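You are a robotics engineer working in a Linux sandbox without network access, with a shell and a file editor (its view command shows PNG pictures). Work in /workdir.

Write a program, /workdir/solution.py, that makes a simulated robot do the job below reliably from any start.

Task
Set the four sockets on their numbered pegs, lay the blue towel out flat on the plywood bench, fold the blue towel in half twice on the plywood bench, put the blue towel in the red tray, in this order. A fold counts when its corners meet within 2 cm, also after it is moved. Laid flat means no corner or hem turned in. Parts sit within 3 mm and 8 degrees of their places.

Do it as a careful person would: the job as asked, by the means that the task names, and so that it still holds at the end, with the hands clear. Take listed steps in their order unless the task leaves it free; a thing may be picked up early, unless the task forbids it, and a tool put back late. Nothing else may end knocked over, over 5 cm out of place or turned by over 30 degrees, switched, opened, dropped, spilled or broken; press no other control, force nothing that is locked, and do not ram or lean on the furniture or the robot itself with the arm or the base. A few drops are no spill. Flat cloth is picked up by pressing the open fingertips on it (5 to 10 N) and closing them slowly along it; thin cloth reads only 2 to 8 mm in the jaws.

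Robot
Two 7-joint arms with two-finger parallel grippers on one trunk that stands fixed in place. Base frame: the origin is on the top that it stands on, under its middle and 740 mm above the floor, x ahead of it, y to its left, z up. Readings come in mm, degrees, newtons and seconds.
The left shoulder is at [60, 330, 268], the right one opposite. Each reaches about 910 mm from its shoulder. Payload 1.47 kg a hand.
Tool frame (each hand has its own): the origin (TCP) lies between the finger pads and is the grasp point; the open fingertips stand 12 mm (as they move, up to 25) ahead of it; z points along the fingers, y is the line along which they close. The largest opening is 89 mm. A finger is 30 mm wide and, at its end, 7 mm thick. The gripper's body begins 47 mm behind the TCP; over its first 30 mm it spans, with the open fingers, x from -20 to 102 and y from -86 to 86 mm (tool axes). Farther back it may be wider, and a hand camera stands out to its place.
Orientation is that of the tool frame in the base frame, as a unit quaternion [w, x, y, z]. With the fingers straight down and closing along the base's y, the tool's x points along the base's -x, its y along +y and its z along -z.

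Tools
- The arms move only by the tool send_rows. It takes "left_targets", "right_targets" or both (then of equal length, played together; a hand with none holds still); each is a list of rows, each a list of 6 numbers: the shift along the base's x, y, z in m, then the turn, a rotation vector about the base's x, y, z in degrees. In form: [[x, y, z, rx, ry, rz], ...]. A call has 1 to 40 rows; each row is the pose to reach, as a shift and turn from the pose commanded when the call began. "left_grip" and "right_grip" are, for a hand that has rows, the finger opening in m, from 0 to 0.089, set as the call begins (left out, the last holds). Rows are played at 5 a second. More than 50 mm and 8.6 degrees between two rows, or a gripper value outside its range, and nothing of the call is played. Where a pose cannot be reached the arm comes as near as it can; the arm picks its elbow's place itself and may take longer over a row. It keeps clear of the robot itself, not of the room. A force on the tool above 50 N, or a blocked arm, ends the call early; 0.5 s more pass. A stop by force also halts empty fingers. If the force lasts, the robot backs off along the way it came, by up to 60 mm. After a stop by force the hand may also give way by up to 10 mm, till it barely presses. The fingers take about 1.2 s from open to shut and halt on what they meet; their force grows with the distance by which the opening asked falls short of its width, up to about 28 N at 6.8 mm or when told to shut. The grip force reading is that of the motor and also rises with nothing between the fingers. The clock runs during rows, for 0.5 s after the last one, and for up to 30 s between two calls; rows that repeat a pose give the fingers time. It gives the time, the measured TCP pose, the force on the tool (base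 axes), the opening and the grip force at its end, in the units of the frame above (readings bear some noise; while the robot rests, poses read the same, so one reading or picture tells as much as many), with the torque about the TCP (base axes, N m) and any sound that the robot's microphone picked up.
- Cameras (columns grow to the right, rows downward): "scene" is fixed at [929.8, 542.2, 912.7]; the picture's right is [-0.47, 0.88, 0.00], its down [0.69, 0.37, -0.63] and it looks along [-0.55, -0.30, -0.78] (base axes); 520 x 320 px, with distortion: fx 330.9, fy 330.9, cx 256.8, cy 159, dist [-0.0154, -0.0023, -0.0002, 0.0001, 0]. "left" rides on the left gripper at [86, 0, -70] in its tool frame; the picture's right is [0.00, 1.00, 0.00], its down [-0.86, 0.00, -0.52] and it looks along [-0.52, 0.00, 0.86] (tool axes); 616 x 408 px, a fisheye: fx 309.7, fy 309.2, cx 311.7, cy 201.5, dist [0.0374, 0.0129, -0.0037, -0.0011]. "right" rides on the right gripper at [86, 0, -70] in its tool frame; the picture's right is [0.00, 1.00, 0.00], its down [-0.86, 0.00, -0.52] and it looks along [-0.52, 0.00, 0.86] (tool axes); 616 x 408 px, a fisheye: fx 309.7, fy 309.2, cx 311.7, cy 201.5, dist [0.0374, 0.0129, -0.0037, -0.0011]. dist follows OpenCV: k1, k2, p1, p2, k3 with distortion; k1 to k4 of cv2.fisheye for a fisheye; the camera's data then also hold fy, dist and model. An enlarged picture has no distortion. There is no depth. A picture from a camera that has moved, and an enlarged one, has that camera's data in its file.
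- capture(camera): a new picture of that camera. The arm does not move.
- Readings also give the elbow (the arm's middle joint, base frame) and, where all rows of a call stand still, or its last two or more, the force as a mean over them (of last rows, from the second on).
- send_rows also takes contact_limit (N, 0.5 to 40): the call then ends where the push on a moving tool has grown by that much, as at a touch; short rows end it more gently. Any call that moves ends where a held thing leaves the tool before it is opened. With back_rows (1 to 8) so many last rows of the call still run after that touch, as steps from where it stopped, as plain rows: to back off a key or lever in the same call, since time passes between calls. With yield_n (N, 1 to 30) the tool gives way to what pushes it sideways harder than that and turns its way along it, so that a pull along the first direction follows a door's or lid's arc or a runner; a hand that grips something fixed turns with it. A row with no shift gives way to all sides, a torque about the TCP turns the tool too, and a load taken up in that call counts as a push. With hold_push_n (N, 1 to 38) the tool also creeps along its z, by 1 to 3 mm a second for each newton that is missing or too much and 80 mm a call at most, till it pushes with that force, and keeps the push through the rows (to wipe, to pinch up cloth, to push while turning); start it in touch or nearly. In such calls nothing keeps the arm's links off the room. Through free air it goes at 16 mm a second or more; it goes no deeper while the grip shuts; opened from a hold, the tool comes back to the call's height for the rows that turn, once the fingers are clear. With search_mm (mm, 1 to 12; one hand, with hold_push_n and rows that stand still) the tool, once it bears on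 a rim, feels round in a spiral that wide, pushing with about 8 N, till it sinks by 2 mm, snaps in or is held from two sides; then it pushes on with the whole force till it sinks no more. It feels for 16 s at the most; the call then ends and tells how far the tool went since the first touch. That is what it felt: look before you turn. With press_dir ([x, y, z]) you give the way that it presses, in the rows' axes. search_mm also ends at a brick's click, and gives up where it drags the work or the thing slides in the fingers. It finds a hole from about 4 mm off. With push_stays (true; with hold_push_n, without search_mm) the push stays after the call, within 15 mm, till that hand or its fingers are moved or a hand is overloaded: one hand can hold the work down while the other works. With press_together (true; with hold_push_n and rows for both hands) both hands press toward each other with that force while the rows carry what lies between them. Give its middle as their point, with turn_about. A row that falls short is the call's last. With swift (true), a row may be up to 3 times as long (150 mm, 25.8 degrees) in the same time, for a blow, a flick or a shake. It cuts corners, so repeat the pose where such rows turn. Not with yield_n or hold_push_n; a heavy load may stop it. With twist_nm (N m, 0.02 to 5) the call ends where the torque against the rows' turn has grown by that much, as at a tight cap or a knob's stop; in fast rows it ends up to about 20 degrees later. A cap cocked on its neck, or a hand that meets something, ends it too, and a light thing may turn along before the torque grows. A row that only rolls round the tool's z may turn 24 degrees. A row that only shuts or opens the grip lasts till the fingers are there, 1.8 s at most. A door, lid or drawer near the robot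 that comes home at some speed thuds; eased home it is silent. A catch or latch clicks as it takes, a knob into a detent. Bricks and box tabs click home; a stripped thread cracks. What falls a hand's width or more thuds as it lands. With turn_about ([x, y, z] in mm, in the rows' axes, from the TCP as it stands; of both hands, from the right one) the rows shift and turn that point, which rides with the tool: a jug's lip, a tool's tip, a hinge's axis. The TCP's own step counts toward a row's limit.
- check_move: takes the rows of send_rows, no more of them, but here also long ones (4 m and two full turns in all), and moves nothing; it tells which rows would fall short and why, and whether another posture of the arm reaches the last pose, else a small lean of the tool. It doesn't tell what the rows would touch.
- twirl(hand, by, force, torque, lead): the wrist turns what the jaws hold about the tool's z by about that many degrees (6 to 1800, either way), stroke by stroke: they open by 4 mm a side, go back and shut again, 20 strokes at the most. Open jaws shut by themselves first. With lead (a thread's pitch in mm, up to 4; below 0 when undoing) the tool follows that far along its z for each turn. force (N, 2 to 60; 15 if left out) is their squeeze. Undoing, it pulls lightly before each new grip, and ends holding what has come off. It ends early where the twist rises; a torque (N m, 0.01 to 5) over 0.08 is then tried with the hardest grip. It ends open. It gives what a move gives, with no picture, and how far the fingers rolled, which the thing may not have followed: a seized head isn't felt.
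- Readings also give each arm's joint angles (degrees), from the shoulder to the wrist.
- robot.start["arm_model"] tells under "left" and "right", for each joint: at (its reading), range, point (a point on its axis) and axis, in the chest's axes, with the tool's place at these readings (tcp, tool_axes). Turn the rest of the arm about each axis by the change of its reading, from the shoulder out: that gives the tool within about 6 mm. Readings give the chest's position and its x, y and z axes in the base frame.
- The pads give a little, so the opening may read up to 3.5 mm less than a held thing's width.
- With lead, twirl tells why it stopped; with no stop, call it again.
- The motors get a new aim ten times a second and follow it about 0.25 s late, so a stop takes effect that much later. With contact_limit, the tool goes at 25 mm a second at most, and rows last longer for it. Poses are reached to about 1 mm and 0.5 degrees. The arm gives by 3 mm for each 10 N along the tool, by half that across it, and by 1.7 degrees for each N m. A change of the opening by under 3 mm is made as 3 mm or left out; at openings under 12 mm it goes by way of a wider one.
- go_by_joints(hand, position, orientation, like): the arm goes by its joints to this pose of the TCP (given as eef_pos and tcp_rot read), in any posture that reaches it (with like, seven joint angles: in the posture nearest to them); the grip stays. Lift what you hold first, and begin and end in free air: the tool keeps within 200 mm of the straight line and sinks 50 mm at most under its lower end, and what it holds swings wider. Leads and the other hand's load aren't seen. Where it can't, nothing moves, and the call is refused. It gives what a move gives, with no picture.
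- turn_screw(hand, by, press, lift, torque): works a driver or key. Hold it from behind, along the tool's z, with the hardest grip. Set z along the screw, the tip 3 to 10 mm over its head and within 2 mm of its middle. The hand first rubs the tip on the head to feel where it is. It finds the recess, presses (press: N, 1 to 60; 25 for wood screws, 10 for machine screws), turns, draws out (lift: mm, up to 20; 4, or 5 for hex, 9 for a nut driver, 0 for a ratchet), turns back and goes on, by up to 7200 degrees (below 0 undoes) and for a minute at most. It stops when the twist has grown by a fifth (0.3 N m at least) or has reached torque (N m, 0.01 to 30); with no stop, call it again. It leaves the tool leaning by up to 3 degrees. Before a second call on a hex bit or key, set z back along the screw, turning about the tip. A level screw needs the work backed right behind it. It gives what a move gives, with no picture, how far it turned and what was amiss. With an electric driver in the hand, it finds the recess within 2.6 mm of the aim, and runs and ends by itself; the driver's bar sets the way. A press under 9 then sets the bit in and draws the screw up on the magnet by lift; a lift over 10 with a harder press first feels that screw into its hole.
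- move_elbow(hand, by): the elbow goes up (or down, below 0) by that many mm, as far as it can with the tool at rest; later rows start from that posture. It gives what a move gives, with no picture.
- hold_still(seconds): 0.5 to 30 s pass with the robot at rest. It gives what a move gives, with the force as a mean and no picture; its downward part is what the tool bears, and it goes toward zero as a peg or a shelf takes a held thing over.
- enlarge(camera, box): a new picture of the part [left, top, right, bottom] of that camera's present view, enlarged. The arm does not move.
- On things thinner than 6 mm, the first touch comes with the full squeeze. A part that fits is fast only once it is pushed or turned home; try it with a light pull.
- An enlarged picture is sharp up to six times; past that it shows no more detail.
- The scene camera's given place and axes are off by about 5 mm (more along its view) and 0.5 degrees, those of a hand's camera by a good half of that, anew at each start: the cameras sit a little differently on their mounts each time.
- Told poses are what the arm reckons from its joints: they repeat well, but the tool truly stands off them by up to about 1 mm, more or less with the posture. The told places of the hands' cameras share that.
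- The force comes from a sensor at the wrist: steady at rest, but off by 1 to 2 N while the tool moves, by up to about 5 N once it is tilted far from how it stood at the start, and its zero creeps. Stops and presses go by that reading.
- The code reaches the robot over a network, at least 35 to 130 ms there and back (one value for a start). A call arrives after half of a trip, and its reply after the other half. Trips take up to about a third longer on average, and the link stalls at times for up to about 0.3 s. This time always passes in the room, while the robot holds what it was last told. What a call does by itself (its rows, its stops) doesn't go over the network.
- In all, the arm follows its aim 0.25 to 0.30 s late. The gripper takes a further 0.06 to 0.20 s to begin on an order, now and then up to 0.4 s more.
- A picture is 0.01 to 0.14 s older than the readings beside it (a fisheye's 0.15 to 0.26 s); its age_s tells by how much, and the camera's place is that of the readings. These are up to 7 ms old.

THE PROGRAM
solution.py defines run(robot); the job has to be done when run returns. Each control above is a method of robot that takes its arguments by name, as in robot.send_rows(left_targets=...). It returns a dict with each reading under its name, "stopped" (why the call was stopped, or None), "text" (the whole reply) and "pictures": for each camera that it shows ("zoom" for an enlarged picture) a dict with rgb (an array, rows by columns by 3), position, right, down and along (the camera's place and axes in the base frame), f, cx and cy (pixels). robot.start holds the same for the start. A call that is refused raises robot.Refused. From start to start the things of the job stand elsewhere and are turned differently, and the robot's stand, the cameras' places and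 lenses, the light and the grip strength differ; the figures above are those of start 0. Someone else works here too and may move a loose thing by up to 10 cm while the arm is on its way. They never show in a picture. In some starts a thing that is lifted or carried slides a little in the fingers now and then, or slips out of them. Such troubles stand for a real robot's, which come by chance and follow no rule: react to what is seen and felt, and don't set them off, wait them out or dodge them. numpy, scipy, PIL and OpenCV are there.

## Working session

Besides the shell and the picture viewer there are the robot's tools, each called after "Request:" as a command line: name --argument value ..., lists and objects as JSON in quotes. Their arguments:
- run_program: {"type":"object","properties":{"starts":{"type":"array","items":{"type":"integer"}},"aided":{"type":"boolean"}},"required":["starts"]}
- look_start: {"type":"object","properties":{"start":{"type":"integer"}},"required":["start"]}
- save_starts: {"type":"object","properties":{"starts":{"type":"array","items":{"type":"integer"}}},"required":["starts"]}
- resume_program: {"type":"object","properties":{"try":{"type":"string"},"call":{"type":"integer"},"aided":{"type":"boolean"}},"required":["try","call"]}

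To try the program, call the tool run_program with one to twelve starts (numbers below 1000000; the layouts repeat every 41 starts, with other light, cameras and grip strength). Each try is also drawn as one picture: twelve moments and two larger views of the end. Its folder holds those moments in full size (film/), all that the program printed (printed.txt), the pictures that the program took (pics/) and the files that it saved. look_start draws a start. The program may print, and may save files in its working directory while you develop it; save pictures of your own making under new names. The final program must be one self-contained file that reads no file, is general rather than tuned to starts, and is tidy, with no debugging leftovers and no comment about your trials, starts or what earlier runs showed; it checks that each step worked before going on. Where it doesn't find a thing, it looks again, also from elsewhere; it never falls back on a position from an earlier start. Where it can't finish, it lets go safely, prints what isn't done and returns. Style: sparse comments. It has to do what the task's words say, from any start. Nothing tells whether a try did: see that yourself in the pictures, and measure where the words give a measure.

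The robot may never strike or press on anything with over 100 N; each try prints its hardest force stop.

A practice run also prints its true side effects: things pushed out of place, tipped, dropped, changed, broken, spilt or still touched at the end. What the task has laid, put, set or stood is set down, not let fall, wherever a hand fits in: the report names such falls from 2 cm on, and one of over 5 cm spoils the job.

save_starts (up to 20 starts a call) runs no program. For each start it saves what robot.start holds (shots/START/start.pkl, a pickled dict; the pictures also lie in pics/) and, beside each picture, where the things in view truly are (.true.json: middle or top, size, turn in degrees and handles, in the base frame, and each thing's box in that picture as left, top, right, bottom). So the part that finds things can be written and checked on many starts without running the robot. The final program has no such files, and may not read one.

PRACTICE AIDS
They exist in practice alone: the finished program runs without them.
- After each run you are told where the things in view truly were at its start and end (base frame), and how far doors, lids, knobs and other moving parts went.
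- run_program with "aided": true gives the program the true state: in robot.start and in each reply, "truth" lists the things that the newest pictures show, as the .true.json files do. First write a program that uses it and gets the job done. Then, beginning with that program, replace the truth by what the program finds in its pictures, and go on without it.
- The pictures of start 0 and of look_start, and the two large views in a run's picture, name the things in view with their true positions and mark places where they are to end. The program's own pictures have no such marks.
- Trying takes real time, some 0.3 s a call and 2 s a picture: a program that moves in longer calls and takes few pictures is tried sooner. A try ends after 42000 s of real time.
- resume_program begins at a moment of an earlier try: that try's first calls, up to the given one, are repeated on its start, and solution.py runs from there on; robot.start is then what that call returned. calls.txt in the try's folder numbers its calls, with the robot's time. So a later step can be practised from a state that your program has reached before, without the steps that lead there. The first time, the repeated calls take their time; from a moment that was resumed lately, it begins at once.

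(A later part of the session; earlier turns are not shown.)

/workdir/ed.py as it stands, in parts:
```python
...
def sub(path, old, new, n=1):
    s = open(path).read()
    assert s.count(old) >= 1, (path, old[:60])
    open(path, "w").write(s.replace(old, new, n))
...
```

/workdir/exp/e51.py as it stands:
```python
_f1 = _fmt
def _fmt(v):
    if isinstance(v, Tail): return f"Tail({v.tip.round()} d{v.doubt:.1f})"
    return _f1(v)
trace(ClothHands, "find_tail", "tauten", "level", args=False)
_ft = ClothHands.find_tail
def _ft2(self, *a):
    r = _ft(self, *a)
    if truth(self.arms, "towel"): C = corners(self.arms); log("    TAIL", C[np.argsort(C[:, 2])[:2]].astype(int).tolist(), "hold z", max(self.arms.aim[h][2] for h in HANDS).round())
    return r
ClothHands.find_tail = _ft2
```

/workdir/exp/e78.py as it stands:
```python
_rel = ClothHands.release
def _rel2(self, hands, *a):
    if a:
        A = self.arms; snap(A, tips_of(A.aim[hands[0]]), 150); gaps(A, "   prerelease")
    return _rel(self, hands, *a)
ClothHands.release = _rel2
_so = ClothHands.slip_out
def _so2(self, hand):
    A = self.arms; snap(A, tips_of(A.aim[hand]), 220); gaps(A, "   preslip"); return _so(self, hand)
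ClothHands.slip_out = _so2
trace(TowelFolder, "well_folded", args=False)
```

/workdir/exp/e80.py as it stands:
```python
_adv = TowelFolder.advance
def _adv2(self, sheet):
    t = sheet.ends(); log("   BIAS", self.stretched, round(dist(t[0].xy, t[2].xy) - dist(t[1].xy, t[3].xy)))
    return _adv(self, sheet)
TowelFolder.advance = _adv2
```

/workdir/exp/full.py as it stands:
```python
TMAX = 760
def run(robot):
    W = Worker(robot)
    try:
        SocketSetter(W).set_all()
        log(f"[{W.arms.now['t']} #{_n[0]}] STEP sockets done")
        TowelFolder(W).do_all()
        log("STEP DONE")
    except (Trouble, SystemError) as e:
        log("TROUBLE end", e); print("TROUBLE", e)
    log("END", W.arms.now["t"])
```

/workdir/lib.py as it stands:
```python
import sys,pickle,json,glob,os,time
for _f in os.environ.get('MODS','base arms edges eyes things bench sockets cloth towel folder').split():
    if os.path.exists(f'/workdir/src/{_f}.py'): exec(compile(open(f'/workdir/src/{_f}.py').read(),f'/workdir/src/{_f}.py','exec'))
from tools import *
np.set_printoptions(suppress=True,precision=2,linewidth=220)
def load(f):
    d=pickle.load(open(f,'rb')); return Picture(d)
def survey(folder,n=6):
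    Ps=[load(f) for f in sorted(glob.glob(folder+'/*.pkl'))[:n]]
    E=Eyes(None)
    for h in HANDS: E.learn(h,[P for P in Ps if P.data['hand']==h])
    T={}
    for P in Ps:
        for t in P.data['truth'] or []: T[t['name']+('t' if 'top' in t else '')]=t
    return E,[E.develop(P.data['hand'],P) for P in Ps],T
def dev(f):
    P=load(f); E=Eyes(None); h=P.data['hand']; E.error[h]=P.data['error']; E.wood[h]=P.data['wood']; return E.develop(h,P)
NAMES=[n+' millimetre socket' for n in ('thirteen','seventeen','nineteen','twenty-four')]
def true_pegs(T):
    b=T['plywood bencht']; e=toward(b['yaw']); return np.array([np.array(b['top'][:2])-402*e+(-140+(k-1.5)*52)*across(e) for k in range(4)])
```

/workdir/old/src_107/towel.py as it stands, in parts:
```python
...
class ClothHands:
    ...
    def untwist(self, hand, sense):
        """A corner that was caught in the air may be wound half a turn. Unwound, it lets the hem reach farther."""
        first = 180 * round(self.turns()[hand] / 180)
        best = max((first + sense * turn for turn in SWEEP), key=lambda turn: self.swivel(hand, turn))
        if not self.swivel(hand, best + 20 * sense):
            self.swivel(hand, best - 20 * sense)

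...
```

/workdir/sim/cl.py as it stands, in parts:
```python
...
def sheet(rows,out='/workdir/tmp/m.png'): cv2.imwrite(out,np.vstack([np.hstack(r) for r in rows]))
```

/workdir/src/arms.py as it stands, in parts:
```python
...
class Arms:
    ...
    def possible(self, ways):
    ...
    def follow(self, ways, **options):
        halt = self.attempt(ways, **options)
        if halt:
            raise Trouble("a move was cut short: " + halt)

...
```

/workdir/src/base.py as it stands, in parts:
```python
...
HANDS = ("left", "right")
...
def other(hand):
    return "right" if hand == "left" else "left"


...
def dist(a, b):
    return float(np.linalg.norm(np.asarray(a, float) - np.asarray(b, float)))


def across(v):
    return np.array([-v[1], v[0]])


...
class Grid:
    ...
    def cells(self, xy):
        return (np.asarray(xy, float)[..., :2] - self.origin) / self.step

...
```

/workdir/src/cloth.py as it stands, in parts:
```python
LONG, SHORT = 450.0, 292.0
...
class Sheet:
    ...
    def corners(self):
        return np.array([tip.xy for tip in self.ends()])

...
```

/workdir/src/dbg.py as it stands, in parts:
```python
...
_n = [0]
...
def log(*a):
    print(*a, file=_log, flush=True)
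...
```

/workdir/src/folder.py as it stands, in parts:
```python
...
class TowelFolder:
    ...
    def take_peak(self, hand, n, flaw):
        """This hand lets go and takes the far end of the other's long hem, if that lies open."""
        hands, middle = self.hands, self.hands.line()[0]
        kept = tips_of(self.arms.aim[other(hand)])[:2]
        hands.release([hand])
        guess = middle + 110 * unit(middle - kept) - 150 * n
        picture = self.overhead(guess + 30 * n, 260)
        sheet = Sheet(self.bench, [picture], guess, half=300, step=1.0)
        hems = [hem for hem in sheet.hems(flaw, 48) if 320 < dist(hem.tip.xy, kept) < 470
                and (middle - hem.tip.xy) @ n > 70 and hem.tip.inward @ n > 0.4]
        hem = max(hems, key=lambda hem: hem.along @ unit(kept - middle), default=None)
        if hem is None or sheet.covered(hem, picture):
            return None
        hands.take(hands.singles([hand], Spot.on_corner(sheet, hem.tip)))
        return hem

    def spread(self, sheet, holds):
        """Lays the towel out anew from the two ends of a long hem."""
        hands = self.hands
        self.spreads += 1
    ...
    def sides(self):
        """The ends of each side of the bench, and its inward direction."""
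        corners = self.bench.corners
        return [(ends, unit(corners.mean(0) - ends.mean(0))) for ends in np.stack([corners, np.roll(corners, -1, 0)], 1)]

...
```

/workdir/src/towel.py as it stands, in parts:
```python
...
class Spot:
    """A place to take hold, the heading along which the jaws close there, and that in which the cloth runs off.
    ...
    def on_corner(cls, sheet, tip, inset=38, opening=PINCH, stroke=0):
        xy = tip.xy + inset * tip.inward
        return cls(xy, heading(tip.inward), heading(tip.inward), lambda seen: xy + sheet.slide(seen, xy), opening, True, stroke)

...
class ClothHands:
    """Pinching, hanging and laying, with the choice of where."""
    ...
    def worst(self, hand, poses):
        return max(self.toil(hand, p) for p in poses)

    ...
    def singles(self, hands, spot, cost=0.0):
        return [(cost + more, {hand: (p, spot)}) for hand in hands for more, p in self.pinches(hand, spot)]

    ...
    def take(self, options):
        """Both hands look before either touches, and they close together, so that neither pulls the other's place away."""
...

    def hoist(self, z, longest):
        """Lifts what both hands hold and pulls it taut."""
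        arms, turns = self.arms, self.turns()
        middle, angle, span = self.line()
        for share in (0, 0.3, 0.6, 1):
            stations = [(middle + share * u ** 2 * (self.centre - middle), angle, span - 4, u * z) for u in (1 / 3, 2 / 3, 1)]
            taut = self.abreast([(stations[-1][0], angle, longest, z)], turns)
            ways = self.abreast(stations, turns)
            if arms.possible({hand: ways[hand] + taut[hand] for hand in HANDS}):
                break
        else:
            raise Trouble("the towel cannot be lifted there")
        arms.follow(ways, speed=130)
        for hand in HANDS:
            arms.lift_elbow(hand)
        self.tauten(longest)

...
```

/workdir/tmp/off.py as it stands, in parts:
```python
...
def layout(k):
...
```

```bash
cd /workdir && cat ed.py && python3 - <<'E'
from ed import *
sub(F,'''        hands.take(hands.singles([hand], Spot.on_corner(sheet, hem.tip)))
        return hem
''','''        hands.take(hands.singles([hand], Spot.on_corner(sheet, hem.tip)))
        # A long hem that leaves the pads on their outer side is wound round them, and the lower half's corner lies nearer.
        if not any(226 < dist(tip.xy, kept) < SHORT and (middle - tip.xy) @ n > 150 for tip in sheet.tips):
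            hands.untwist(other(hand), 160 * np.sign(across(middle - kept) @ n))
        return hem
''')
sub(T,'''    def hoist(self, z, longest):
''','''    def untwist(self, hand, by):
        """Rolls one hand while both rise, if its wrist allows."""
        ways = {h: [self.arms.aim[h] + [0, 0, 80, by * (h == hand), 0, 0]] for h in HANDS}
        if self.worst(hand, ways[hand]) < 30 and self.arms.possible(ways):
            self.arms.follow(ways)

    def hoist(self, z, longest):
''')
E
cat > exp/e90.py <<'E'
_un = ClothHands.untwist
def _un2(self, hand, by):
    y = self.arms.aim[hand][3]; _un(self, hand, by); log(f"[{self.arms.now['t']} #{_n[0]}] STEP untwist{self.arms.aim[hand][3] - y:.0f}")
ClothHands.untwist = _un2
E
sed -i 's/^TMAX = 760/TMAX = 700/' exp/full.py
./t.sh exp/e30.py exp/e51.py exp/e63.py exp/e78.py exp/e80.py exp/e90.py exp/full.py
```

```text
T, F, C = "src/towel.py", "src/folder.py", "src/cloth.py"
def sub(path, old, new, n=1):
    s = open(path).read()
    assert s.count(old) >= 1, (path, old[:60])
    open(path, "w").write(s.replace(old, new, n))
def cut(path, start, end, new=""):
    s = open(path).read(); i = s.index(start); j = s.index(end, i + 1) if end else len(s)
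    open(path, "w").write(s[:i] + new + s[j:])
built
```

Request:
run_program --starts '[312,314,315,316,319,301,302,305,309,130,134,214]' --aided true

```text
start 312: the program ran to its end; ended at 703 s after 465 calls; force stops 0; side effects: none; picture: runs/137_start312/film.png
truly, at the start (base frame, mm): thirteen millimetre socket middle [238.0, -156.0, 19.0], turned 14.0 degrees; seventeen millimetre socket middle [407.0, -38.0, 19.0], turned -131.0 degrees; nineteen millimetre socket middle [306.0, -6.0, 19.0], turned 33.0 degrees; twenty-four millimetre socket middle [144.0, 3.0, 19.0], turned -52.0 degrees; blue towel middle [381.0, 222.0, 20.0], its own corners [[371.0, 205.0, 1.0], [499.0, 224.0, 1.0], [457.0, 282.0, 15.0], [244.0, 250.0, 1.0]], 26% lying open; plywood bench top [318.0, 247.0, 0.0], turned 45.0 degrees; red tray top [618.0, 472.0, 4.0], turned 63.0 degrees; red tray middle [618.0, 472.0, 15.0], turned 63.0 degrees
truly, at the end (base frame, mm): thirteen millimetre socket middle [188.0, -191.0, 31.0], turned 46.0 degrees; seventeen millimetre socket middle [152.0, -154.0, 31.0], turned -135.0 degrees; nineteen millimetre socket middle [114.0, -117.0, 31.0], turned 46.0 degrees; twenty-four millimetre socket middle [78.0, -80.0, 31.0], turned -45.0 degrees; blue towel middle [384.0, 121.0, 2.0], its own corners [[651.0, 157.0, 1.0], [310.0, -138.0, 1.0], [121.0, 84.0, 1.0], [460.0, 381.0, 1.0]], 99% lying open; plywood bench top [318.0, 247.0, 0.0], turned 45.0 degrees; red tray top [618.0, 472.0, 4.0], turned 63.0 degrees; red tray middle [618.0, 472.0, 15.0], turned 63.0 degrees
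TROUBLE late

start 314: the program ran to its end; ended at 529 s after 332 calls; force stops 0; side effects: none; picture: runs/137_start314/film.png
truly, at the start (base frame, mm): thirteen millimetre socket middle [376.0, -128.0, 19.0], turned 61.0 degrees; seventeen millimetre socket middle [212.0, 25.0, 19.0], turned -142.0 degrees; nineteen millimetre socket middle [281.0, -6.0, 19.0], turned -118.0 degrees; twenty-four millimetre socket middle [139.0, 168.0, 19.0], turned 98.0 degrees; blue towel middle [375.0, 229.0, 21.0], its own corners [[327.0, 192.0, 1.0], [485.0, 187.0, 1.0], [464.0, 232.0, 17.0], [237.0, 268.0, 1.0]], 25% lying open; plywood bench top [318.0, 247.0, 0.0], turned 45.0 degrees; red tray top [662.0, 421.0, 4.0], turned 33.0 degrees; red tray middle [662.0, 421.0, 15.0], turned 33.0 degrees
truly, at the end (base frame, mm): thirteen millimetre socket middle [188.0, -191.0, 31.0], turned 45.0 degrees; seventeen millimetre socket middle [151.0, -154.0, 31.0], turned -134.0 degrees; nineteen millimetre socket middle [115.0, -117.0, 31.0], turned -44.0 degrees; twenty-four millimetre socket middle [78.0, -81.0, 31.0], turned 136.0 degrees; blue towel middle [665.0, 428.0, 8.0], its own corners [[552.0, 480.0, 13.0], [544.0, 479.0, 8.0], [544.0, 481.0, 7.0], [544.0, 475.0, 5.0]], 26% lying open; plywood bench top [318.0, 247.0, 0.0], turned 45.0 degrees; red tray top [662.0, 421.0, 4.0], turned 33.0 degrees; red tray middle [662.0, 421.0, 15.0], turned 33.0 degrees

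start 315: the program ran to its end; ended at 1006 s after 609 calls; force stops 0; side effects: none; picture: runs/137_start315/film.png
truly, at the start (base frame, mm): thirteen millimetre socket middle [419.0, -2.0, 19.0], turned 17.0 degrees; seventeen millimetre socket middle [155.0, 5.0, 19.0], turned -113.0 degrees; nineteen millimetre socket middle [113.0, 204.0, 19.0], turned -88.0 degrees; twenty-four millimetre socket middle [266.0, 57.0, 19.0], turned -168.0 degrees; blue towel middle [428.0, 131.0, 17.0], its own corners [[385.0, 89.0, 1.0], [537.0, 144.0, 1.0], [504.0, 186.0, 19.0], [282.0, 102.0, 1.0]], 25% lying open; plywood bench top [318.0, 247.0, 0.0], turned 45.0 degrees; red tray top [634.0, 516.0, 4.0], turned 24.0 degrees; red tray middle [634.0, 516.0, 15.0], turned 24.0 degrees
truly, at the end (base frame, mm): thirteen millimetre socket middle [188.0, -191.0, 31.0], turned 47.0 degrees; seventeen millimetre socket middle [152.0, -154.0, 31.0], turned -134.0 degrees; nineteen millimetre socket middle [115.0, -117.0, 31.0], turned 48.0 degrees; twenty-four millimetre socket middle [78.0, -80.0, 31.0], turned -135.0 degrees; blue towel middle [384.0, 37.0, 4.0], its own corners [[617.0, 112.0, 3.0], [303.0, -197.0, 2.0], [185.0, -82.0, 1.0], [425.0, 297.0, 2.0]], 76% lying open; plywood bench top [318.0, 247.0, 0.0], turned 45.0 degrees; red tray top [634.0, 516.0, 4.0], turned 24.0 degrees; red tray middle [634.0, 516.0, 15.0], turned 24.0 degrees
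Setback at 517 s: a move was cut short: stopped in row 16 (left hand): the held thing left the tool; the commanded pose is now the measured one.
TROUBLE late

start 316: the program ran to its end; ended at 830 s after 527 calls; force stops 0; side effects: none; picture: runs/137_start316/film.png
truly, at the start (base frame, mm): thirteen millimetre socket middle [234.0, -141.0, 19.0], turned 15.0 degrees; seventeen millimetre socket middle [313.0, -140.0, 19.0], turned 87.0 degrees; nineteen millimetre socket middle [246.0, 29.0, 19.0], turned 100.0 degrees; twenty-four millimetre socket middle [148.0, 95.0, 19.0], turned -99.0 degrees; blue towel middle [420.0, 159.0, 15.0], its own corners [[389.0, 111.0, 2.0], [514.0, 191.0, 1.0], [470.0, 232.0, 20.0], [305.0, 77.0, 1.0]], 27% lying open; plywood bench top [318.0, 247.0, 0.0], turned 45.0 degrees; red tray top [705.0, 463.0, 4.0], turned 49.0 degrees
truly, at the end (base frame, mm): thirteen millimetre socket middle [189.0, -191.0, 31.0], turned 45.0 degrees; seventeen millimetre socket middle [151.0, -154.0, 31.0], turned 138.0 degrees; nineteen millimetre socket middle [115.0, -117.0, 31.0], turned 135.0 degrees; twenty-four millimetre socket middle [78.0, -80.0, 31.0], turned -136.0 degrees; blue towel middle [412.0, 25.0, 7.0], its own corners [[365.0, -174.0, 1.0], [554.0, 174.0, 17.0], [524.0, 223.0, 1.0], [169.0, -29.0, 2.0]], 62% lying open; plywood bench top [318.0, 247.0, 0.0], turned 45.0 degrees; red tray top [705.0, 463.0, 4.0], turned 49.0 degrees; red tray middle [705.0, 463.0, 15.0], turned 49.0 degrees
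TROUBLE late

start 319: the program ran to its end; ended at 686 s after 442 calls; force stops 0; side effects: none; picture: runs/137_start319/film.png
truly, at the start (base frame, mm): thirteen millimetre socket middle [152.0, 28.0, 19.0], turned 179.0 degrees; seventeen millimetre socket middle [267.0, -112.0, 19.0], turned 60.0 degrees; nineteen millimetre socket middle [235.0, -4.0, 19.0], turned 148.0 degrees; twenty-four millimetre socket middle [281.0, 35.0, 19.0], turned -29.0 degrees; blue towel middle [432.0, 125.0, 16.0], its own corners [[371.0, 103.0, 1.0], [522.0, 82.0, 1.0], [519.0, 142.0, 31.0], [264.0, 120.0, 1.0]], 26% lying open; plywood bench top [318.0, 247.0, 0.0], turned 45.0 degrees; red tray top [598.0, 499.0, 4.0], turned 54.0 degrees; red tray middle [598.0, 499.0, 15.0], turned 54.0 degrees
truly, at the end (base frame, mm): thirteen millimetre socket middle [188.0, -191.0, 31.0], turned 135.0 degrees; seventeen millimetre socket middle [151.0, -154.0, 31.0], turned -136.0 degrees; nineteen millimetre socket middle [114.0, -117.0, 31.0], turned 135.0 degrees; twenty-four millimetre socket middle [78.0, -81.0, 31.0], turned 49.0 degrees; blue towel middle [599.0, 508.0, 8.0], its own corners [[467.0, 514.0, 8.0], [474.0, 522.0, 10.0], [467.0, 509.0, 5.0], [469.0, 517.0, 5.0]], 26% lying open; plywood bench top [318.0, 247.0, 0.0], turned 45.0 degrees; red tray top [598.0, 499.0, 4.0], turned 54.0 degrees; red tray middle [598.0, 499.0, 15.0], turned 54.0 degrees

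start 301: the program ran to its end; ended at 758 s after 483 calls; force stops 0; side effects: none; picture: runs/137_start301/film.png
truly, at the start (base frame, mm): thirteen millimetre socket middle [90.0, 134.0, 19.0], turned 127.0 degrees; seventeen millimetre socket middle [275.0, -70.0, 19.0], turned -131.0 degrees; nineteen millimetre socket middle [252.0, -143.0, 19.0], turned 142.0 degrees; twenty-four millimetre socket middle [233.0, 24.0, 19.0], turned 109.0 degrees; blue towel middle [422.0, 105.0, 16.0], its own corners [[363.0, 70.0, 1.0], [525.0, 89.0, 1.0], [504.0, 141.0, 20.0], [260.0, 86.0, 1.0]], 26% lying open; plywood bench top [318.0, 247.0, 0.0], turned 45.0 degrees; red tray top [636.0, 456.0, 4.0], turned 31.0 degrees; red tray middle [636.0, 456.0, 15.0], turned 31.0 degrees
truly, at the end (base frame, mm): thirteen millimetre socket middle [189.0, -191.0, 31.0], turned -135.0 degrees; seventeen millimetre socket middle [152.0, -154.0, 31.0], turned -135.0 degrees; nineteen millimetre socket middle [114.0, -117.0, 31.0], turned -135.0 degrees; twenty-four millimetre socket middle [78.0, -80.0, 31.0], turned 135.0 degrees; blue towel middle [369.0, 50.0, 3.0], its own corners [[396.0, 318.0, 2.0], [134.0, -53.0, 6.0], [329.0, -177.0, 5.0], [615.0, 127.0, 8.0]], 87% lying open; plywood bench top [318.0, 247.0, 0.0], turned 45.0 degrees; red tray top [636.0, 456.0, 4.0], turned 31.0 degrees; red tray middle [636.0, 456.0, 15.0], turned 31.0 degrees
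TROUBLE late

start 302: the program ran to its end; ended at 745 s after 472 calls; force stops 0; side effects: none; picture: runs/137_start302/film.png
truly, at the start (base frame, mm): thirteen millimetre socket middle [274.0, -134.0, 19.0], turned 176.0 degrees; seventeen millimetre socket middle [322.0, -169.0, 19.0], turned -43.0 degrees; nineteen millimetre socket middle [178.0, -2.0, 19.0], turned -141.0 degrees; twenty-four millimetre socket middle [275.0, -12.0, 19.0], turned -76.0 degrees; blue towel middle [454.0, 199.0, 16.0], its own corners [[399.0, 185.0, 1.0], [552.0, 162.0, 1.0], [541.0, 212.0, 27.0], [292.0, 212.0, 1.0]], 27% lying open; plywood bench top [318.0, 247.0, 0.0], turned 45.0 degrees; red tray top [605.0, 472.0, 4.0], turned 49.0 degrees; red tray middle [605.0, 472.0, 15.0], turned 49.0 degrees
truly, at the end (base frame, mm): thirteen millimetre socket middle [188.0, -191.0, 31.0], turned 134.0 degrees; seventeen millimetre socket middle [151.0, -154.0, 31.0], turned -45.0 degrees; nineteen millimetre socket middle [115.0, -117.0, 31.0], turned -135.0 degrees; twenty-four millimetre socket middle [78.0, -80.0, 31.0], turned -45.0 degrees; blue towel middle [404.0, 109.0, 1.0], its own corners [[364.0, -161.0, 1.0], [659.0, 180.0, 1.0], [439.0, 376.0, 1.0], [148.0, 31.0, 8.0]], 99% lying open; plywood bench top [318.0, 247.0, 0.0], turned 45.0 degrees; red tray top [605.0, 472.0, 4.0], turned 49.0 degrees; red tray middle [605.0, 472.0, 15.0], turned 49.0 degrees
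Setback at 358 s: the towel slipped.
TROUBLE late

start 305: the program ran to its end; ended at 711 s after 464 calls; force stops 0; side effects: none; picture: runs/137_start305/film.png
truly, at the start (base frame, mm): thirteen millimetre socket middle [402.0, -35.0, 19.0], turned 120.0 degrees; seventeen millimetre socket middle [212.0, 4.0, 19.0], turned -160.0 degrees; nineteen millimetre socket middle [115.0, 97.0, 19.0], turned -18.0 degrees; twenty-four millimetre socket middle [65.0, 183.0, 19.0], turned -94.0 degrees; blue towel middle [419.0, 176.0, 18.0], its own corners [[400.0, 136.0, 1.0], [522.0, 219.0, 1.0], [466.0, 252.0, 17.0], [282.0, 109.0, 1.0]], 26% lying open; plywood bench top [318.0, 247.0, 0.0], turned 45.0 degrees; red tray top [609.0, 362.0, 4.0], turned 56.0 degrees; red tray middle [609.0, 362.0, 15.0], turned 56.0 degrees
truly, at the end (base frame, mm): thirteen millimetre socket middle [188.0, -191.0, 31.0], turned 135.0 degrees; seventeen millimetre socket middle [151.0, -154.0, 31.0], turned -134.0 degrees; nineteen millimetre socket middle [115.0, -117.0, 31.0], turned 45.0 degrees; twenty-four millimetre socket middle [78.0, -81.0, 31.0], turned -46.0 degrees; blue towel middle [355.0, 82.0, 1.0], its own corners [[390.0, 349.0, 4.0], [95.0, 1.0, 1.0], [317.0, -183.0, 2.0], [617.0, 159.0, 1.0]], 99% lying open; plywood bench top [318.0, 247.0, 0.0], turned 45.0 degrees; red tray top [609.0, 362.0, 4.0], turned 56.0 degrees; red tray middle [609.0, 362.0, 15.0], turned 56.0 degrees
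Setback at 549 s: the towel is out of reach.
TROUBLE late

start 309: the program ran to its end; ended at 744 s after 466 calls; force stops 0; side effects: none; picture: runs/137_start309/film.png
truly, at the start (base frame, mm): thirteen millimetre socket middle [286.0, -77.0, 19.0], turned -67.0 degrees; seventeen millimetre socket middle [221.0, -107.0, 19.0], turned 162.0 degrees; nineteen millimetre socket middle [104.0, 46.0, 19.0], turned -40.0 degrees; twenty-four millimetre socket middle [250.0, 15.0, 19.0], turned 100.0 degrees; blue towel middle [388.0, 137.0, 15.0], its own corners [[341.0, 90.0, 1.0], [496.0, 142.0, 1.0], [457.0, 190.0, 21.0], [248.0, 119.0, 1.0]], 24% lying open; plywood bench top [318.0, 247.0, 0.0], turned 45.0 degrees; red tray top [615.0, 488.0, 4.0], turned 48.0 degrees
truly, at the end (base frame, mm): thirteen millimetre socket middle [188.0, -190.0, 31.0], turned -44.0 degrees; seventeen millimetre socket middle [151.0, -154.0, 31.0], turned -136.0 degrees; nineteen millimetre socket middle [115.0, -117.0, 31.0], turned 46.0 degrees; twenty-four millimetre socket middle [78.0, -80.0, 31.0], turned 134.0 degrees; blue towel middle [624.0, 499.0, 8.0], its own corners [[495.0, 508.0, 8.0], [501.0, 515.0, 10.0], [492.0, 509.0, 5.0], [495.0, 512.0, 7.0]], 26% lying open; plywood bench top [318.0, 247.0, 0.0], turned 45.0 degrees; red tray top [615.0, 488.0, 4.0], turned 48.0 degrees; red tray middle [615.0, 488.0, 15.0], turned 48.0 degrees
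TROUBLE late

start 130: the program ran to its end; ended at 709 s after 462 calls; force stops 0; side effects: none; picture: runs/137_start130/film.png
truly, at the start (base frame, mm): thirteen millimetre socket middle [75.0, 16.0, 19.0], turned 43.0 degrees; seventeen millimetre socket middle [285.0, -185.0, 19.0], turned -86.0 degrees; nineteen millimetre socket middle [129.0, 147.0, 19.0], turned 145.0 degrees; twenty-four millimetre socket middle [236.0, -88.0, 19.0], turned -150.0 degrees; blue towel middle [381.0, 144.0, 16.0], its own corners [[342.0, 88.0, 1.0], [489.0, 168.0, 1.0], [450.0, 202.0, 24.0], [233.0, 94.0, 1.0]], 26% lying open; plywood bench top [318.0, 247.0, 0.0], turned 45.0 degrees; red tray top [602.0, 400.0, 4.0], turned 60.0 degrees; red tray middle [602.0, 400.0, 15.0], turned 60.0 degrees
truly, at the end (base frame, mm): thirteen millimetre socket middle [189.0, -191.0, 31.0], turned 45.0 degrees; seventeen millimetre socket middle [151.0, -154.0, 31.0], turned -45.0 degrees; nineteen millimetre socket middle [115.0, -117.0, 31.0], turned -44.0 degrees; twenty-four millimetre socket middle [78.0, -80.0, 31.0], turned -134.0 degrees; blue towel middle [351.0, 96.0, 2.0], its own corners [[330.0, -167.0, 1.0], [603.0, 193.0, 1.0], [388.0, 349.0, 1.0], [96.0, 1.0, 1.0]], 98% lying open; plywood bench top [318.0, 247.0, 0.0], turned 45.0 degrees; red tray top [602.0, 400.0, 4.0], turned 60.0 degrees; red tray middle [602.0, 400.0, 15.0], turned 60.0 degrees
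Setback at 443 s: the towel slipped.
TROUBLE late

start 134: the program ran to its end; ended at 573 s after 352 calls; force stops 0; side effects: none; picture: runs/137_start134/film.png
truly, at the start (base frame, mm): thirteen millimetre socket middle [188.0, 129.0, 19.0], turned 5.0 degrees; seventeen millimetre socket middle [175.0, -18.0, 19.0], turned -33.0 degrees; nineteen millimetre socket middle [374.0, -71.0, 19.0], turned -9.0 degrees; twenty-four millimetre socket middle [327.0, -28.0, 19.0], turned 173.0 degrees; blue towel middle [378.0, 203.0, 16.0], its own corners [[336.0, 171.0, 1.0], [485.0, 219.0, 1.0], [446.0, 275.0, 27.0], [248.0, 153.0, 1.0]], 25% lying open; plywood bench top [318.0, 247.0, 0.0], turned 45.0 degrees; red tray top [673.0, 522.0, 4.0], turned 28.0 degrees
truly, at the end (base frame, mm): thirteen millimetre socket middle [188.0, -191.0, 31.0], turned 45.0 degrees; seventeen millimetre socket middle [151.0, -154.0, 31.0], turned -45.0 degrees; nineteen millimetre socket middle [115.0, -117.0, 31.0], turned 45.0 degrees; twenty-four millimetre socket middle [78.0, -80.0, 31.0], turned -135.0 degrees; blue towel middle [677.0, 523.0, 8.0], its own corners [[564.0, 591.0, 8.0], [562.0, 584.0, 5.0], [570.0, 590.0, 11.0], [560.0, 590.0, 11.0]], 26% lying open; plywood bench top [318.0, 247.0, 0.0], turned 45.0 degrees; red tray top [673.0, 522.0, 4.0], turned 28.0 degrees; red tray middle [673.0, 522.0, 15.0], turned 28.0 degrees

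start 214: the program ran to its end; ended at 742 s after 460 calls; force stops 0; side effects: none; picture: runs/137_start214/film.png
truly, at the start (base frame, mm): thirteen millimetre socket middle [237.0, -56.0, 19.0], turned 88.0 degrees; seventeen millimetre socket middle [283.0, -187.0, 19.0], turned -114.0 degrees; nineteen millimetre socket middle [133.0, 98.0, 19.0], turned -15.0 degrees; twenty-four millimetre socket middle [13.0, 152.0, 19.0], turned -4.0 degrees; blue towel middle [344.0, 145.0, 18.0], its own corners [[311.0, 124.0, 1.0], [454.0, 149.0, 1.0], [416.0, 209.0, 19.0], [205.0, 139.0, 1.0]], 24% lying open; plywood bench top [318.0, 247.0, 0.0], turned 45.0 degrees; red tray top [648.0, 537.0, 4.0], turned 30.0 degrees; red tray middle [648.0, 537.0, 15.0], turned 30.0 degrees
truly, at the end (base frame, mm): thirteen millimetre socket middle [188.0, -191.0, 31.0], turned 44.0 degrees; seventeen millimetre socket middle [151.0, -154.0, 31.0], turned -136.0 degrees; nineteen millimetre socket middle [115.0, -117.0, 31.0], turned 135.0 degrees; twenty-four millimetre socket middle [78.0, -81.0, 31.0], turned 45.0 degrees; blue towel middle [391.0, 129.0, 1.0], its own corners [[138.0, 48.0, 1.0], [429.0, 396.0, 5.0], [645.0, 201.0, 1.0], [355.0, -139.0, 1.0]], 98% lying open; plywood bench top [318.0, 247.0, 0.0], turned 45.0 degrees; red tray top [648.0, 537.0, 4.0], turned 30.0 degrees; red tray middle [648.0, 537.0, 15.0], turned 30.0 degrees
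Setback at 365 s: the towel slipped.
TROUBLE late
```

```bash
cd /workdir; python3 sum.py 137 | cut -c1-900; python3 tmp/hg2.py 137 | cut -c1-200; python3 tmp/hg3.py 137
```

```text
137_start130 S@150 #28:26% GM M untwist160 unpinch #45:85%/f5.7 spread !T slipped! GM M untwist-160 unpinch #60:72% spread unpinch #63:98%/f1.3 flatten !end late! END 708.5
137_start134 S@121 #27:24% GM M unpinch #41:97%/f0.6 smooth #44:98%/f0.6 fold #48:25%/m4/g[10,6,9,10,6,12] stow #52:26%/m5/g[8,10,5,12,7,9] DONE END 572.6
137_start214 S@137 #27:24% GM untwist-160 unpinch #40:87%/f3.4 spread !T slipped! GM M M untwist160 unpinch #65:83% spread unpinch !end late! END 742.2
137_start301 S@125 #27:25% GM M untwist-160 unpinch #41:85% spread unpinch #44:98%/f1.3 flatten #46:98%/f1.0 smooth #49:98%/f1.4 fold #53:26%/m6/g[6,9,21,14,17,16] GM untwist160 unpinch !end late! END 758.3
137_start302 S@118 #27:27% GM unpinch #37:96%/f2.2 flatten #39:98%/f1.2 spread !T slipped! GM M untwist-160 unpinch #63:86%/f7.8 spread unpinch #66:93%/f3.7 spread unpinch !end late! END 745.0
137_start305 S@180 #34:25% GM M M untwist160 unpinch #55:74% spread unpinch #58:95%/f1.9 flatten !T is out of reach! #59:95%/f1.6 spread unpinch #62:91%/f2.9 flatten #64:92%/f2.6 spread unpinch #67:98%/f0.8 smooth !end late! END 711.2
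137_start309 S@134 #28:24% GM M unpinch #45:97%/f1.5 flatten #47:98%/f1.3 spread unpinch #50:98%/f1.7 flatten #52:98%/f0.7 smooth #55:100%/f0.5 smooth #58:99%/f0.6 fold #62:26%/m6/g[3,5,9,5,5,7] stow !end late! END 744.4
137_start312 S@108 #27:25% GM M untwist160 unpinch #53:65% GM untwist-160 unpinch #66:82% spread unpinch #69:98%/f0.8 smooth !end late! END 702.6
137_start314 S@134 #27:24% GM unpinch #40:97%/f0.8 smooth #43:97%/f0.4 fold #47:25%/m3/g[5,8,8,6,4,9] stow #51:25%/m3/g[9,6,12,2,10,5] DONE END 529.1
137_start315 S@147 #28:24% GM M M untwist160 unpinch #49:80% spread !a move was cut short: stopped in row 16 (left ha! GM M M M M untwist160 unpinch !end late! END 1006.0
137_start316 S@112 #27:26% GM M M untwist-160 unpinch #51:82% GM untwist-160 unpinch #64:69% GM untwist-160 unpinch !end late! END 829.7
137_start319 S@218 #37:25% GM M unpinch #54:96%/f0.7 smooth #57:99%/f0.5 fold #61:26%/m6/g[4,7,10,7,7,8] stow #65:25%/m3/g[11,8,5,16,6,9] DONE END 685.7
137_130  gath n -37  | c3 z 103 fwd  39 in -71 len 242 -> flaw  5 off  5 z 1 side 230 | c2 z  64 fwd -41 in -23 len 220 -> flaw  5 off  7 z 1 side 296
137_130  gath n -37  | c3 z  72 fwd -29 in  -9 len 207 -> flaw  3 off  5 z 2 side 224 | c2 z 123 fwd  53 in -67 len 225 -> flaw  3 off 14 z 1 side 124
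137_130  spre n 143  | c1 z  53 fwd  -9 in  -7 len 241 -> flaw  4 off  5 z 1 side 264 | c0 z  80 fwd -42 in -21 len 208 -> flaw  4 off  3 z 1 side 290
137_134  gath n  37  | c3 z  56 fwd  -2 in  33 len 284 -> flaw  5 off  8 z 1 side 290 | c2 z  56 fwd -42 in -31 len 230 -> flaw  6 off  7 z 1 side 294
137_214  gath n -37  | c1 z  62 fwd  34 in -14 len 287 -> flaw 19 off  7 z 1 side 251 | c0 z  69 fwd -56 in -26 len 229 -> flaw  5 off  6 z 1 side 293
137_214  gath n -37  | c1 z  35 fwd -25 in   1 len 249 -> flaw  9 off  6 z 6 side 281 | c0 z 121 fwd  49 in -87 len 237 -> flaw  3 off  4 z 1 side 210
137_301  gath n -37  | c3 z 103 fwd   5 in -76 len 245 -> flaw  6 off  6 z 1 side 233 | c2 z  60 fwd -45 in -32 len 228 -> flaw  4 off  6 z 2 side 294
137_301  spre n 127  | c1 z  74 fwd -24 in -20 len 228 -> flaw  4 off  4 z 1 side 286 | c0 z  80 fwd -39 in -39 len 207 -> flaw  5 off  4 z 1 side 283
137_302  gath n -37  | c1 z  40 fwd -14 in  -2 len 291 -> flaw  2 off  6 z 9 side 288 | c0 z  72 fwd -56 in -56 len 223 -> flaw  2 off 10 z 1 side 268
137_302  gath n -37  | c3 z  36 fwd -31 in  -5 len 251 -> flaw  4 off  6 z 8 side 292 | c2 z 114 fwd  69 in -59 len 236 -> flaw  5 off 25 z 1 side 193
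137_302  spre n 127  | c1 z  88 fwd  -2 in -17 len 163 -> flaw  4 off  2 z 1 side 200 | c0 z  80 fwd -31 in  -7 len 228 -> flaw  2 off  6 z 1 side 294
137_305  gath n -37  | c1 z 115 fwd  76 in -53 len 238 -> flaw  6 off 26 z 1 side 145 | c0 z  75 fwd -41 in -30 len 215 -> flaw  5 off  6 z 1 side 293
137_305  spre n 143  | c3 z  48 fwd  36 in  33 len 240 -> flaw  3 off  7 z 1 side 284 | c2 z 107 fwd -84 in -41 len 177 -> flaw  3 off  4 z 5 side 256
137_305  spre n -37  | c1 z  65 fwd -13 in   2 len 240 -> flaw  4 off  3 z 1 side 279 | c0 z  78 fwd -29 in -39 len 212 -> flaw  4 off  6 z 2 side 261
137_305  spre n 143  | c3 z  57 fwd -24 in  -3 len 238 -> flaw  3 off  8 z 1 side 297 | c2 z  73 fwd -51 in -30 len 217 -> flaw  5 off  5 z 2 side 283
137_309  gath n -37  | c3 z  53 fwd -13 in  41 len 291 -> flaw  4 off  7 z 1 side 287 | c2 z  83 fwd -50 in -54 len 214 -> flaw  5 off 10 z 1 side 278
137_309  spre n 143  | c1 z  64 fwd -21 in  22 len 241 -> flaw  6 off  4 z 1 side 271 | c0 z  78 fwd -29 in -46 len 211 -> flaw  5 off  1 z 1 side 294
137_312  gath n -37  | c1 z 125 fwd -12 in -57 len 214 -> flaw 18 off  4 z 7 side 145 | c0 z  67 fwd -46 in -15 len 218 -> flaw  4 off  5 z 8 side 288
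137_312  gath n -37  | c3 z 108 fwd  28 in -75 len 227 -> flaw  7 off  8 z 1 side 224 | c2 z  64 fwd -34 in -28 len 224 -> flaw  7 off  8 z 1 side 292
137_312  spre n 127  | c1 z  77 fwd -24 in -21 len 227 -> flaw  6 off  5 z 1 side 290 | c0 z  77 fwd -80 in -21 len 226 -> flaw  4 off  3 z 2 side 295
137_314  gath n  37  | c1 z  53 fwd -23 in  35 len 289 -> flaw  4 off  6 z 3 side 282 | c0 z  70 fwd -70 in -28 len 234 -> flaw  4 off  3 z 5 side 289
137_315  gath n -37  | c1 z  99 fwd  26 in -54 len 247 -> flaw  3 off  8 z 1 side 193 | c0 z  80 fwd -29 in -17 len 224 -> flaw  5 off  6 z 1 side 292
137_316  gath n -37  | c1 z 105 fwd   5 in -56 len 232 -> flaw 22 off 50 z 1 side 202 | c0 z  74 fwd -35 in -20 len 214 -> flaw  5 off  7 z 6 side 291
137_316  gath n -37  | c1 z 120 fwd  36 in -14 len 218 -> flaw 21 off 86 z 1 side  81 | c0 z  70 fwd -41 in -34 len 218 -> flaw  6 off  6 z 3 side 270
137_319  gath n -37  | c3 z  55 fwd -16 in  37 len 286 -> flaw  5 off  5 z 1 side 285 | c2 z  71 fwd -26 in -52 len 224 -> flaw  4 off  7 z 1 side 295
span 346 137_312  peak left  z 125 len 214 hem 337 | peek long 384 short 220 k2 lev 507 f 11.0
span 348 137_305  peak left  z 115 len 238 hem 336 | peek long 420 short 146 k2 lev 505 f 9.5
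span 348 137_316  peak right z 120 len 218 hem 343 | peek long 382 short 227 k2 lev 501 f 9.6
span 355 137_301  peak right z 103 len 245 hem 339 | peek long 430 short 227 k0 lev 510 f 5.0
span 357 137_316  peak right z 105 len 232 hem 351 | peek long 432 short 218 k2 lev 510 f 4.4
span 358 137_130  peak left  z 103 len 242 hem 347 | peek long 441 short 229 k0 lev 506 f 5.7
span 358 137_312  peak right z 108 len 227 hem 339 | peek long 426 short 202 k0 lev 489 f 6.2
span 358 137_315  peak left  z  99 len 247 hem 370 | peek long 428 short 226 k2 lev 506 f 7.3
span 367 137_130  peak right z 123 len 225 hem 364 | peek long 437 short 211 k1 lev 494 f 11.6
span 368 137_214  peak left  z 121 len 237 hem 349 | peek long 414 short 203 k3 lev 504 f 6.4
span 370 137_302  peak right z 114 len 236 hem 347 | peek long 402 short 210 k1 lev 512 f 7.8
span 370 137_214  peak right z  62 len 287 hem 377 | peek long 427 short 244 k2 lev 512 f 3.4
span 383 137_302  peak right z  40 len 291 hem 382 | peek long 379 short 260 k2 lev 501 f 2.2
span 404 137_319  peak right z  55 len 286 hem 428 | peek long 429 short 264 k0 lev 511 f 0.7
span 409 137_314  peak left  z  53 len 289 hem 442 | peek long 425 short 264 k2 lev 513 f 0.8
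span 413 137_134  peak left  z  56 len 284 hem 439 | peek long 430 short 259 k0 lev 510 f 0.6
span 415 137_309  peak right z  53 len 291 hem 429 | peek long 409 short 258 k0 lev 504 f 1.5
```

```bash
cd /workdir && cp src_bak136/towel.py src_bak136/folder.py src/ && cp sol_136.py solution.py && ls -d runs/*_start{2,38,43,79,84,120,125} 2>/dev/null | tail -12; cat src/bench.py src/main.py; cat tmp/land3.py | head -50
```

```text
runs/082_start2
runs/083_start2
runs/084_start2
runs/085_start2
runs/086_start2
runs/086_start38
runs/087_start2
runs/087_start38
runs/090_start2
runs/090_start38
runs/107_start2
runs/107_start38
WALL_TOP, RIM_TOP = 100.0, 30.0


class Bench:
    """What is known to stand on the bench, as seen from above."""

    def __init__(self):
        self.grid = Grid((350, 0), (750, 1000), 5)
        self.lookup = self.grid.lookup
        self.rail, self.sockets = None, {}

    def votes(self, pictures, kind, z):
        """In how many pictures each cell at height z is of that kind."""
        points, total = self.grid.points(z), 0
        for picture in pictures:
            steep = np.linalg.norm(points[..., :2] - picture.pos[:2], axis=2) < 1.9 * (picture.pos[2] - z)
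            total = total + steep * picture.sample(points, kind(picture).astype(np.float32))
        return total

    def draw(self, pictures):
        wood = self.votes(pictures, woody, 0) > 0.6
        self.wood = ndimage.binary_opening(wood, np.ones((3, 3)))
        labels = ndimage.label(self.wood)[0]
        self.wood = (np.bincount(labels.ravel()) > 400)[labels] & self.wood
        box = cv2.boxPoints(cv2.minAreaRect(cv2.findNonZero(self.wood.astype(np.uint8))))
        self.top = cv2.fillConvexPoly(np.zeros(wood.shape, np.uint8), box.round().astype(np.int32), 1) > 0
        self.corners = self.grid.xy(box)
        self.wall = self.backboard(pictures)
        self.cloth = self.largest((self.votes(pictures, clothy, 10) > 0.6) & ~wood)
        self.tray = self.largest((self.votes(pictures, lambda p: dyed(p, 0), 15) > 0.6) & ~wood)
        self.relief = ndimage.grey_dilation(np.maximum(WALL_TOP * self.wall, RIM_TOP * self.tray), 3)

    def backboard(self, pictures):
        """All that lies beyond the side on which blue paint stands."""
        def blue(side):
            line = np.linspace(at(side[0], 50), at(side[1], 50), 60)[None]
            seen = np.concatenate([p.sample(line, p.tint)[p.shows(line)] @ [-1, 1] > 0.7 for p in pictures])
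            return (seen.sum() + 1) / (len(seen) + 2)

        a, b = max(zip(self.corners, np.roll(self.corners, -1, 0)), key=blue)
        return (self.grid.points()[..., :2] - a) @ unit(a + b - 2 * self.corners.mean(0)) > -10

    def largest(self, mask):
        """The largest broad patch that lies within the plywood's outline."""
        labels = ndimage.label(ndimage.binary_opening(mask & self.top, np.ones((5, 5))))[0]
        return ndimage.binary_fill_holes(labels == 1 + np.argmax(np.bincount(labels.ravel(), minlength=2)[1:]))

    def height(self, xy, without=None, margin=2.0, cloth=55.0):
        top = np.maximum(self.lookup(self.relief, xy), RAIL_TOP * (self.rail.gap(xy) < margin))
        top = np.maximum(top, cloth * self.lookup(self.cloth, xy))
        discs = [(self.rail.peg(k), 7, PEG_TOP) for k in range(4)] + [(np.zeros(2), 50, 125)]
        for k, socket in self.sockets.items():
            if k != without:
                z = socket.middle[2] + (LENGTH / 2 if abs(socket.axis[2]) > 0.85 else socket.radius)
                discs += [(socket.middle[:2] + d * socket.axis[:2], socket.radius + 0.5, z) for d in (-14, 0, 14)]
        centres, radii, heights = (np.array(v) for v in zip(*discs))
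        inside = ((xy[..., None, :] - centres) ** 2).sum(-1) < (radii + margin) ** 2
        return np.maximum(top, (inside * heights).max(-1))

    def candidates(self, pictures, k):
        """Where the k-th socket may be, likeliest first."""
        spots = []
        ring = 38 * np.array([toward(a) for a in range(0, 360, 20)])
        for picture in pictures:
            for xy, area, _ in marks(picture, k, 10):
                if (dist(xy, self.rail.tag(k)) > 16 and self.lookup(self.wood, xy + ring).mean() > 0.25
                        and not self.lookup(self.tray | self.wall, xy)):
                    weight = min(area, 150) * (0.1 if self.lookup(self.cloth, xy) else 1)
                    spots.append((xy - 0.6 * RADII[k] * unit(picture.pos[:2] - xy), weight))
        found = []
        while spots:
            support = [sum(w for b, w in spots if dist(a, b) < 20) for a, _ in spots]
            middle = spots[int(np.argmax(support))][0]
            near = [spot for spot in spots if dist(spot[0], middle) < 20]
            found.append(np.average([xy for xy, _ in near], 0, [w for _, w in near]))
            spots = [spot for spot in spots if dist(spot[0], middle) > 35]
        return found

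    def clearing(self, k, near):
        """Open places on the bench, roomy and close ones first."""
        cells = self.grid.points()[::6, ::6, :2].reshape(-1, 2)
        filled = ndimage.binary_closing(self.wood, np.ones((11, 11)))
        room = self.lookup(ndimage.distance_transform_edt(filled) * self.grid.step, cells)
        room = np.minimum(room, self.rail.gap(cells))
        for j, socket in self.sockets.items():
            if j != k:
                room = np.minimum(room, np.linalg.norm(cells - socket.middle[:2], axis=1) - 20)
        worth = 5 * np.minimum(room, 80) - np.linalg.norm(cells - near, axis=1) - 5 * np.maximum(130 - cells[:, 0], 0)
        places = []
        for i in np.argsort(-worth):
            if room[i] > 45 and len(places) < 6 and all(dist(cells[i], p) > 70 for p in places):
                places.append(cells[i])
        return places
def run(robot):
    worker = Worker(robot)
    steps = [("setting the sockets on their pegs", SocketSetter(worker).set_all),
             ("laying out, folding and stowing the towel", TowelFolder(worker).do_all)]
    try:
        while steps:
            steps[0][1]()
            del steps[0]
    except Trouble as trouble:
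        print(f"Not done: {'; '.join(name for name, _ in steps)} ({trouble}).")
    for hand in HANDS:
        with contextlib.suppress(Trouble):
            worker.park(hand)
from off import *
for k in (0,10,6,13,17,21,30):
    F=layout(k); H=F.hands; H.line=lambda:(None,90,508); half=279; turns={'left':0,'right':-180}
    for hand in HANDS[:1]:
      def onward(place): return H.awkward(other(hand), place(-110 * F.worker.side(hand), 110))
      P=cheapest(H.lay_places([(half, -15), (120, 220), (-120, 220), (-half, -15)], 50,(1,-1),onward,7),50)
      for beyond in (35,0):
        o=[]
        for c,p in P:
            down=H.abreast(p.stations(505),turns)
            o.append((c+sum(H.worst(h,w+[shifted(w[-1],beyond*p.n)]) for h,w in down.items())+abs(p.angle-90)/60,c,p))
        print(k,F.stand,beyond,' | '.join('%.1f/%.1f %s n%.0f dr%d dip%d'%(t,c,p.end.round().astype(int).tolist(),heading(p.n),p.descent[0][0]-265,len(p.descent)==5) for t,c,p in cheapest(o,4)))
```

```bash
cd /workdir && cat tmp/off.py; cat tmp/smoke.py | head -40; cd tmp && cat > dgeo.py <<'E'
from off import *
ims=[]
for k in (2,38):
    F=layout(k); H=F.hands; A=F.arms
    print(k,F.stand,F.bench.corners.round(),F.tray.middle,F.tray.yaw,H.centre,H.spot,A.shoulder)
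    for ends,inw in F.sides(): print('  side',ends.round().tolist(),[round((A.shoulder[h][:2]-ends[0])@inw) for h in HANDS])
    im=np.dstack([F.bench.wall*200,np.clip(H.room,0,200)+40*F.bench.top,(F.bench.relief>0)*120]).astype(np.uint8)
    for h in HANDS:
        c=tuple(F.bench.grid.cells(A.shoulder[h][:2]).astype(int).tolist())
        for r in (60,720,880): cv2.circle(im,c,r//5,(255,255,255),1)
    ims.append(cv2.resize(im[::-1],None,fx=2,fy=2))
cv2.imwrite('m.png',np.hstack(ims))
E
python3 dgeo.py
```

```text
import sys,glob,pickle,time,json,os; sys.path.insert(0,'/workdir'); os.chdir('/workdir/tmp')
from solution import *
def things(k):
    out={}
    for f in sorted(glob.glob(f'/workdir/shots/{k}/pics/*.true.json')):
        for t in json.load(open(f))['things']:
            if 'top' in t or t['name'] not in out: out[t['name']]=t
    return out
def layout(k):
    T=things(k); b=T['plywood bench']; c=np.array(b['top'][:2]); e=toward(b['yaw'])
    A=Arms.__new__(Arms); A.shoulder={'left':np.array([60,330,268.]),'right':np.array([60,-330,268.])}; A.now={'t':0}
    W=Worker.__new__(Worker); W.arms=A; W.eyes=None; W.bench=B=Bench()
    L,S=np.array(b['size'])/2+5
    B.corners=np.array([c+i*L*e+j*S*across(e) for i,j in ((-1,-1),(1,-1),(1,1),(-1,1))])
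    xy=B.grid.points()[...,:2]-c; B.top=(abs(xy@e)<L)&(abs(xy@across(e))<S); B.wall=xy@across(e)>S-15
    B.cloth=np.zeros_like(B.top)
    B.rail=Rail(c-402*e-140*across(e),b['yaw']+90); B.sockets={k: Socket(k, at(B.rail.peg(k), 12)) for k in range(4)}
    F=TowelFolder(W); F.tray=Tray.__new__(Tray); t=T['red tray']; F.tray.middle=np.array(t['top'][:2]); F.tray.yaw=t['yaw']+90; F.hands.map_room(F.tray)
    F.stand={45:'A',90:'B',-90:'D'}[round(b['yaw'])]; F.find_edge=lambda e,i:e
    return F
if __name__=='__main__':
  ims=[]
  for k in range(41):
    F=layout(k); t=time.time(); F.plan_folds(); P=F.fold_places; B=F.bench; H=F.hands
    print(k,F.stand,B.corners.mean(0).round(),F.tray.middle.round(),round(F.tray.yaw),len(P),round(time.time()-t,1),[(round(c,1),p.keeper[0],p.skew,p.near.round().tolist()) for c,p in P[:1]],sorted({(p.keeper[0],p.skew) for c,p in P}))
    im=np.zeros(B.grid.shape+(3,),np.uint8); im[B.top]=(120,160,200); im[H.clear<0]=(0,0,160); im[B.wall]=(160,80,0)
    for c,p in P[:1]:
        q=np.array([p.near,p.far,p.far+225*p.n,p.near+225*p.n]); cv2.polylines(im,[(B.grid.cells(q)).astype(np.int32)],True,(255,255,255),1)
    im=np.ascontiguousarray(im[::-1][60:300,60:235]); cv2.putText(im,str(k),(0,15),0,0.5,(255,255,255)); ims.append(im)
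  while len(ims)%9: ims.append(0*ims[0])
  cv2.imwrite('m.png',np.vstack([np.hstack(ims[i:i+9]) for i in range(0,len(ims),9)]))
from off import *
import types
sys.path.insert(0,'/workdir'); os.chdir('/workdir')
from lib import dev
for run,k,ns,led in (('135_start301',14,(57,60,92),(37,-37,-37)),('135_start302',15,(47,50),(-37,-37)),('135_start309',22,(44,47,94),(-37,143,-37)),('135_start310',23,(43,46),(37,37)),('135_start305',18,(54,57),(-37,143))):
    F=layout(k); F.plan_folds()
    for n,a in zip(ns,led):
        P=dev(glob.glob(f'runs/{run}/{n:03d}_*.pkl')[0]); s=Sheet(F.bench,[P],np.array([380,100.])); F.led=toward(a); F.tries=0; F.stretched=1; F.smoothings=0; F.stroked=[]
        F.spread=lambda sheet,h: print('   spread',[sp.xy.round() for _,sp in cheapest(h)[0][1].values()])
        F.hands.stroke=lambda o,p: print('   stroke',round(p,1),[(round(c),list(g)) for c,g in cheapest(o,12)][::4])
        F.hands.take=lambda o: print('   take',len(list(o))) or ['left']; F.gather=lambda h: print('   gather')
        print(run,n,s.faults().round(1),[round(t.flaw) for t in s.ends()],s.corners().round().tolist()); F.advance(s)
2 D [[ -50.  400.]
 [ -50. -900.]
 [ 650. -900.]
 [ 650.  400.]] [ 208. -663.] -2.0 [ 380. -300.] [300. -60.] {'left': array([ 60., 330., 268.]), 'right': array([  60., -330.,  268.])}
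  side [[-50.0, 400.0], [-50.0, -900.0]] [110, 110]
  side [[-50.0, -900.0], [650.0, -900.0]] [1230, 570]
  side [[650.0, -900.0], [650.0, 400.0]] [590, 590]
  side [[650.0, 400.0], [-50.0, 400.0]] [70, 730]
38 D [[ -50.  400.]
 [ -50. -900.]
 [ 650. -900.]
 [ 650.  400.]] [ 216. -684.] -24.0 [ 380. -320.] [300. -60.] {'left': array([ 60., 330., 268.]), 'right': array([  60., -330.,  268.])}
  side [[-50.0, 400.0], [-50.0, -900.0]] [110, 110]
  side [[-50.0, -900.0], [650.0, -900.0]] [1230, 570]
  side [[650.0, -900.0], [650.0, 400.0]] [590, 590]
  side [[650.0, 400.0], [-50.0, 400.0]] [70, 730]
```

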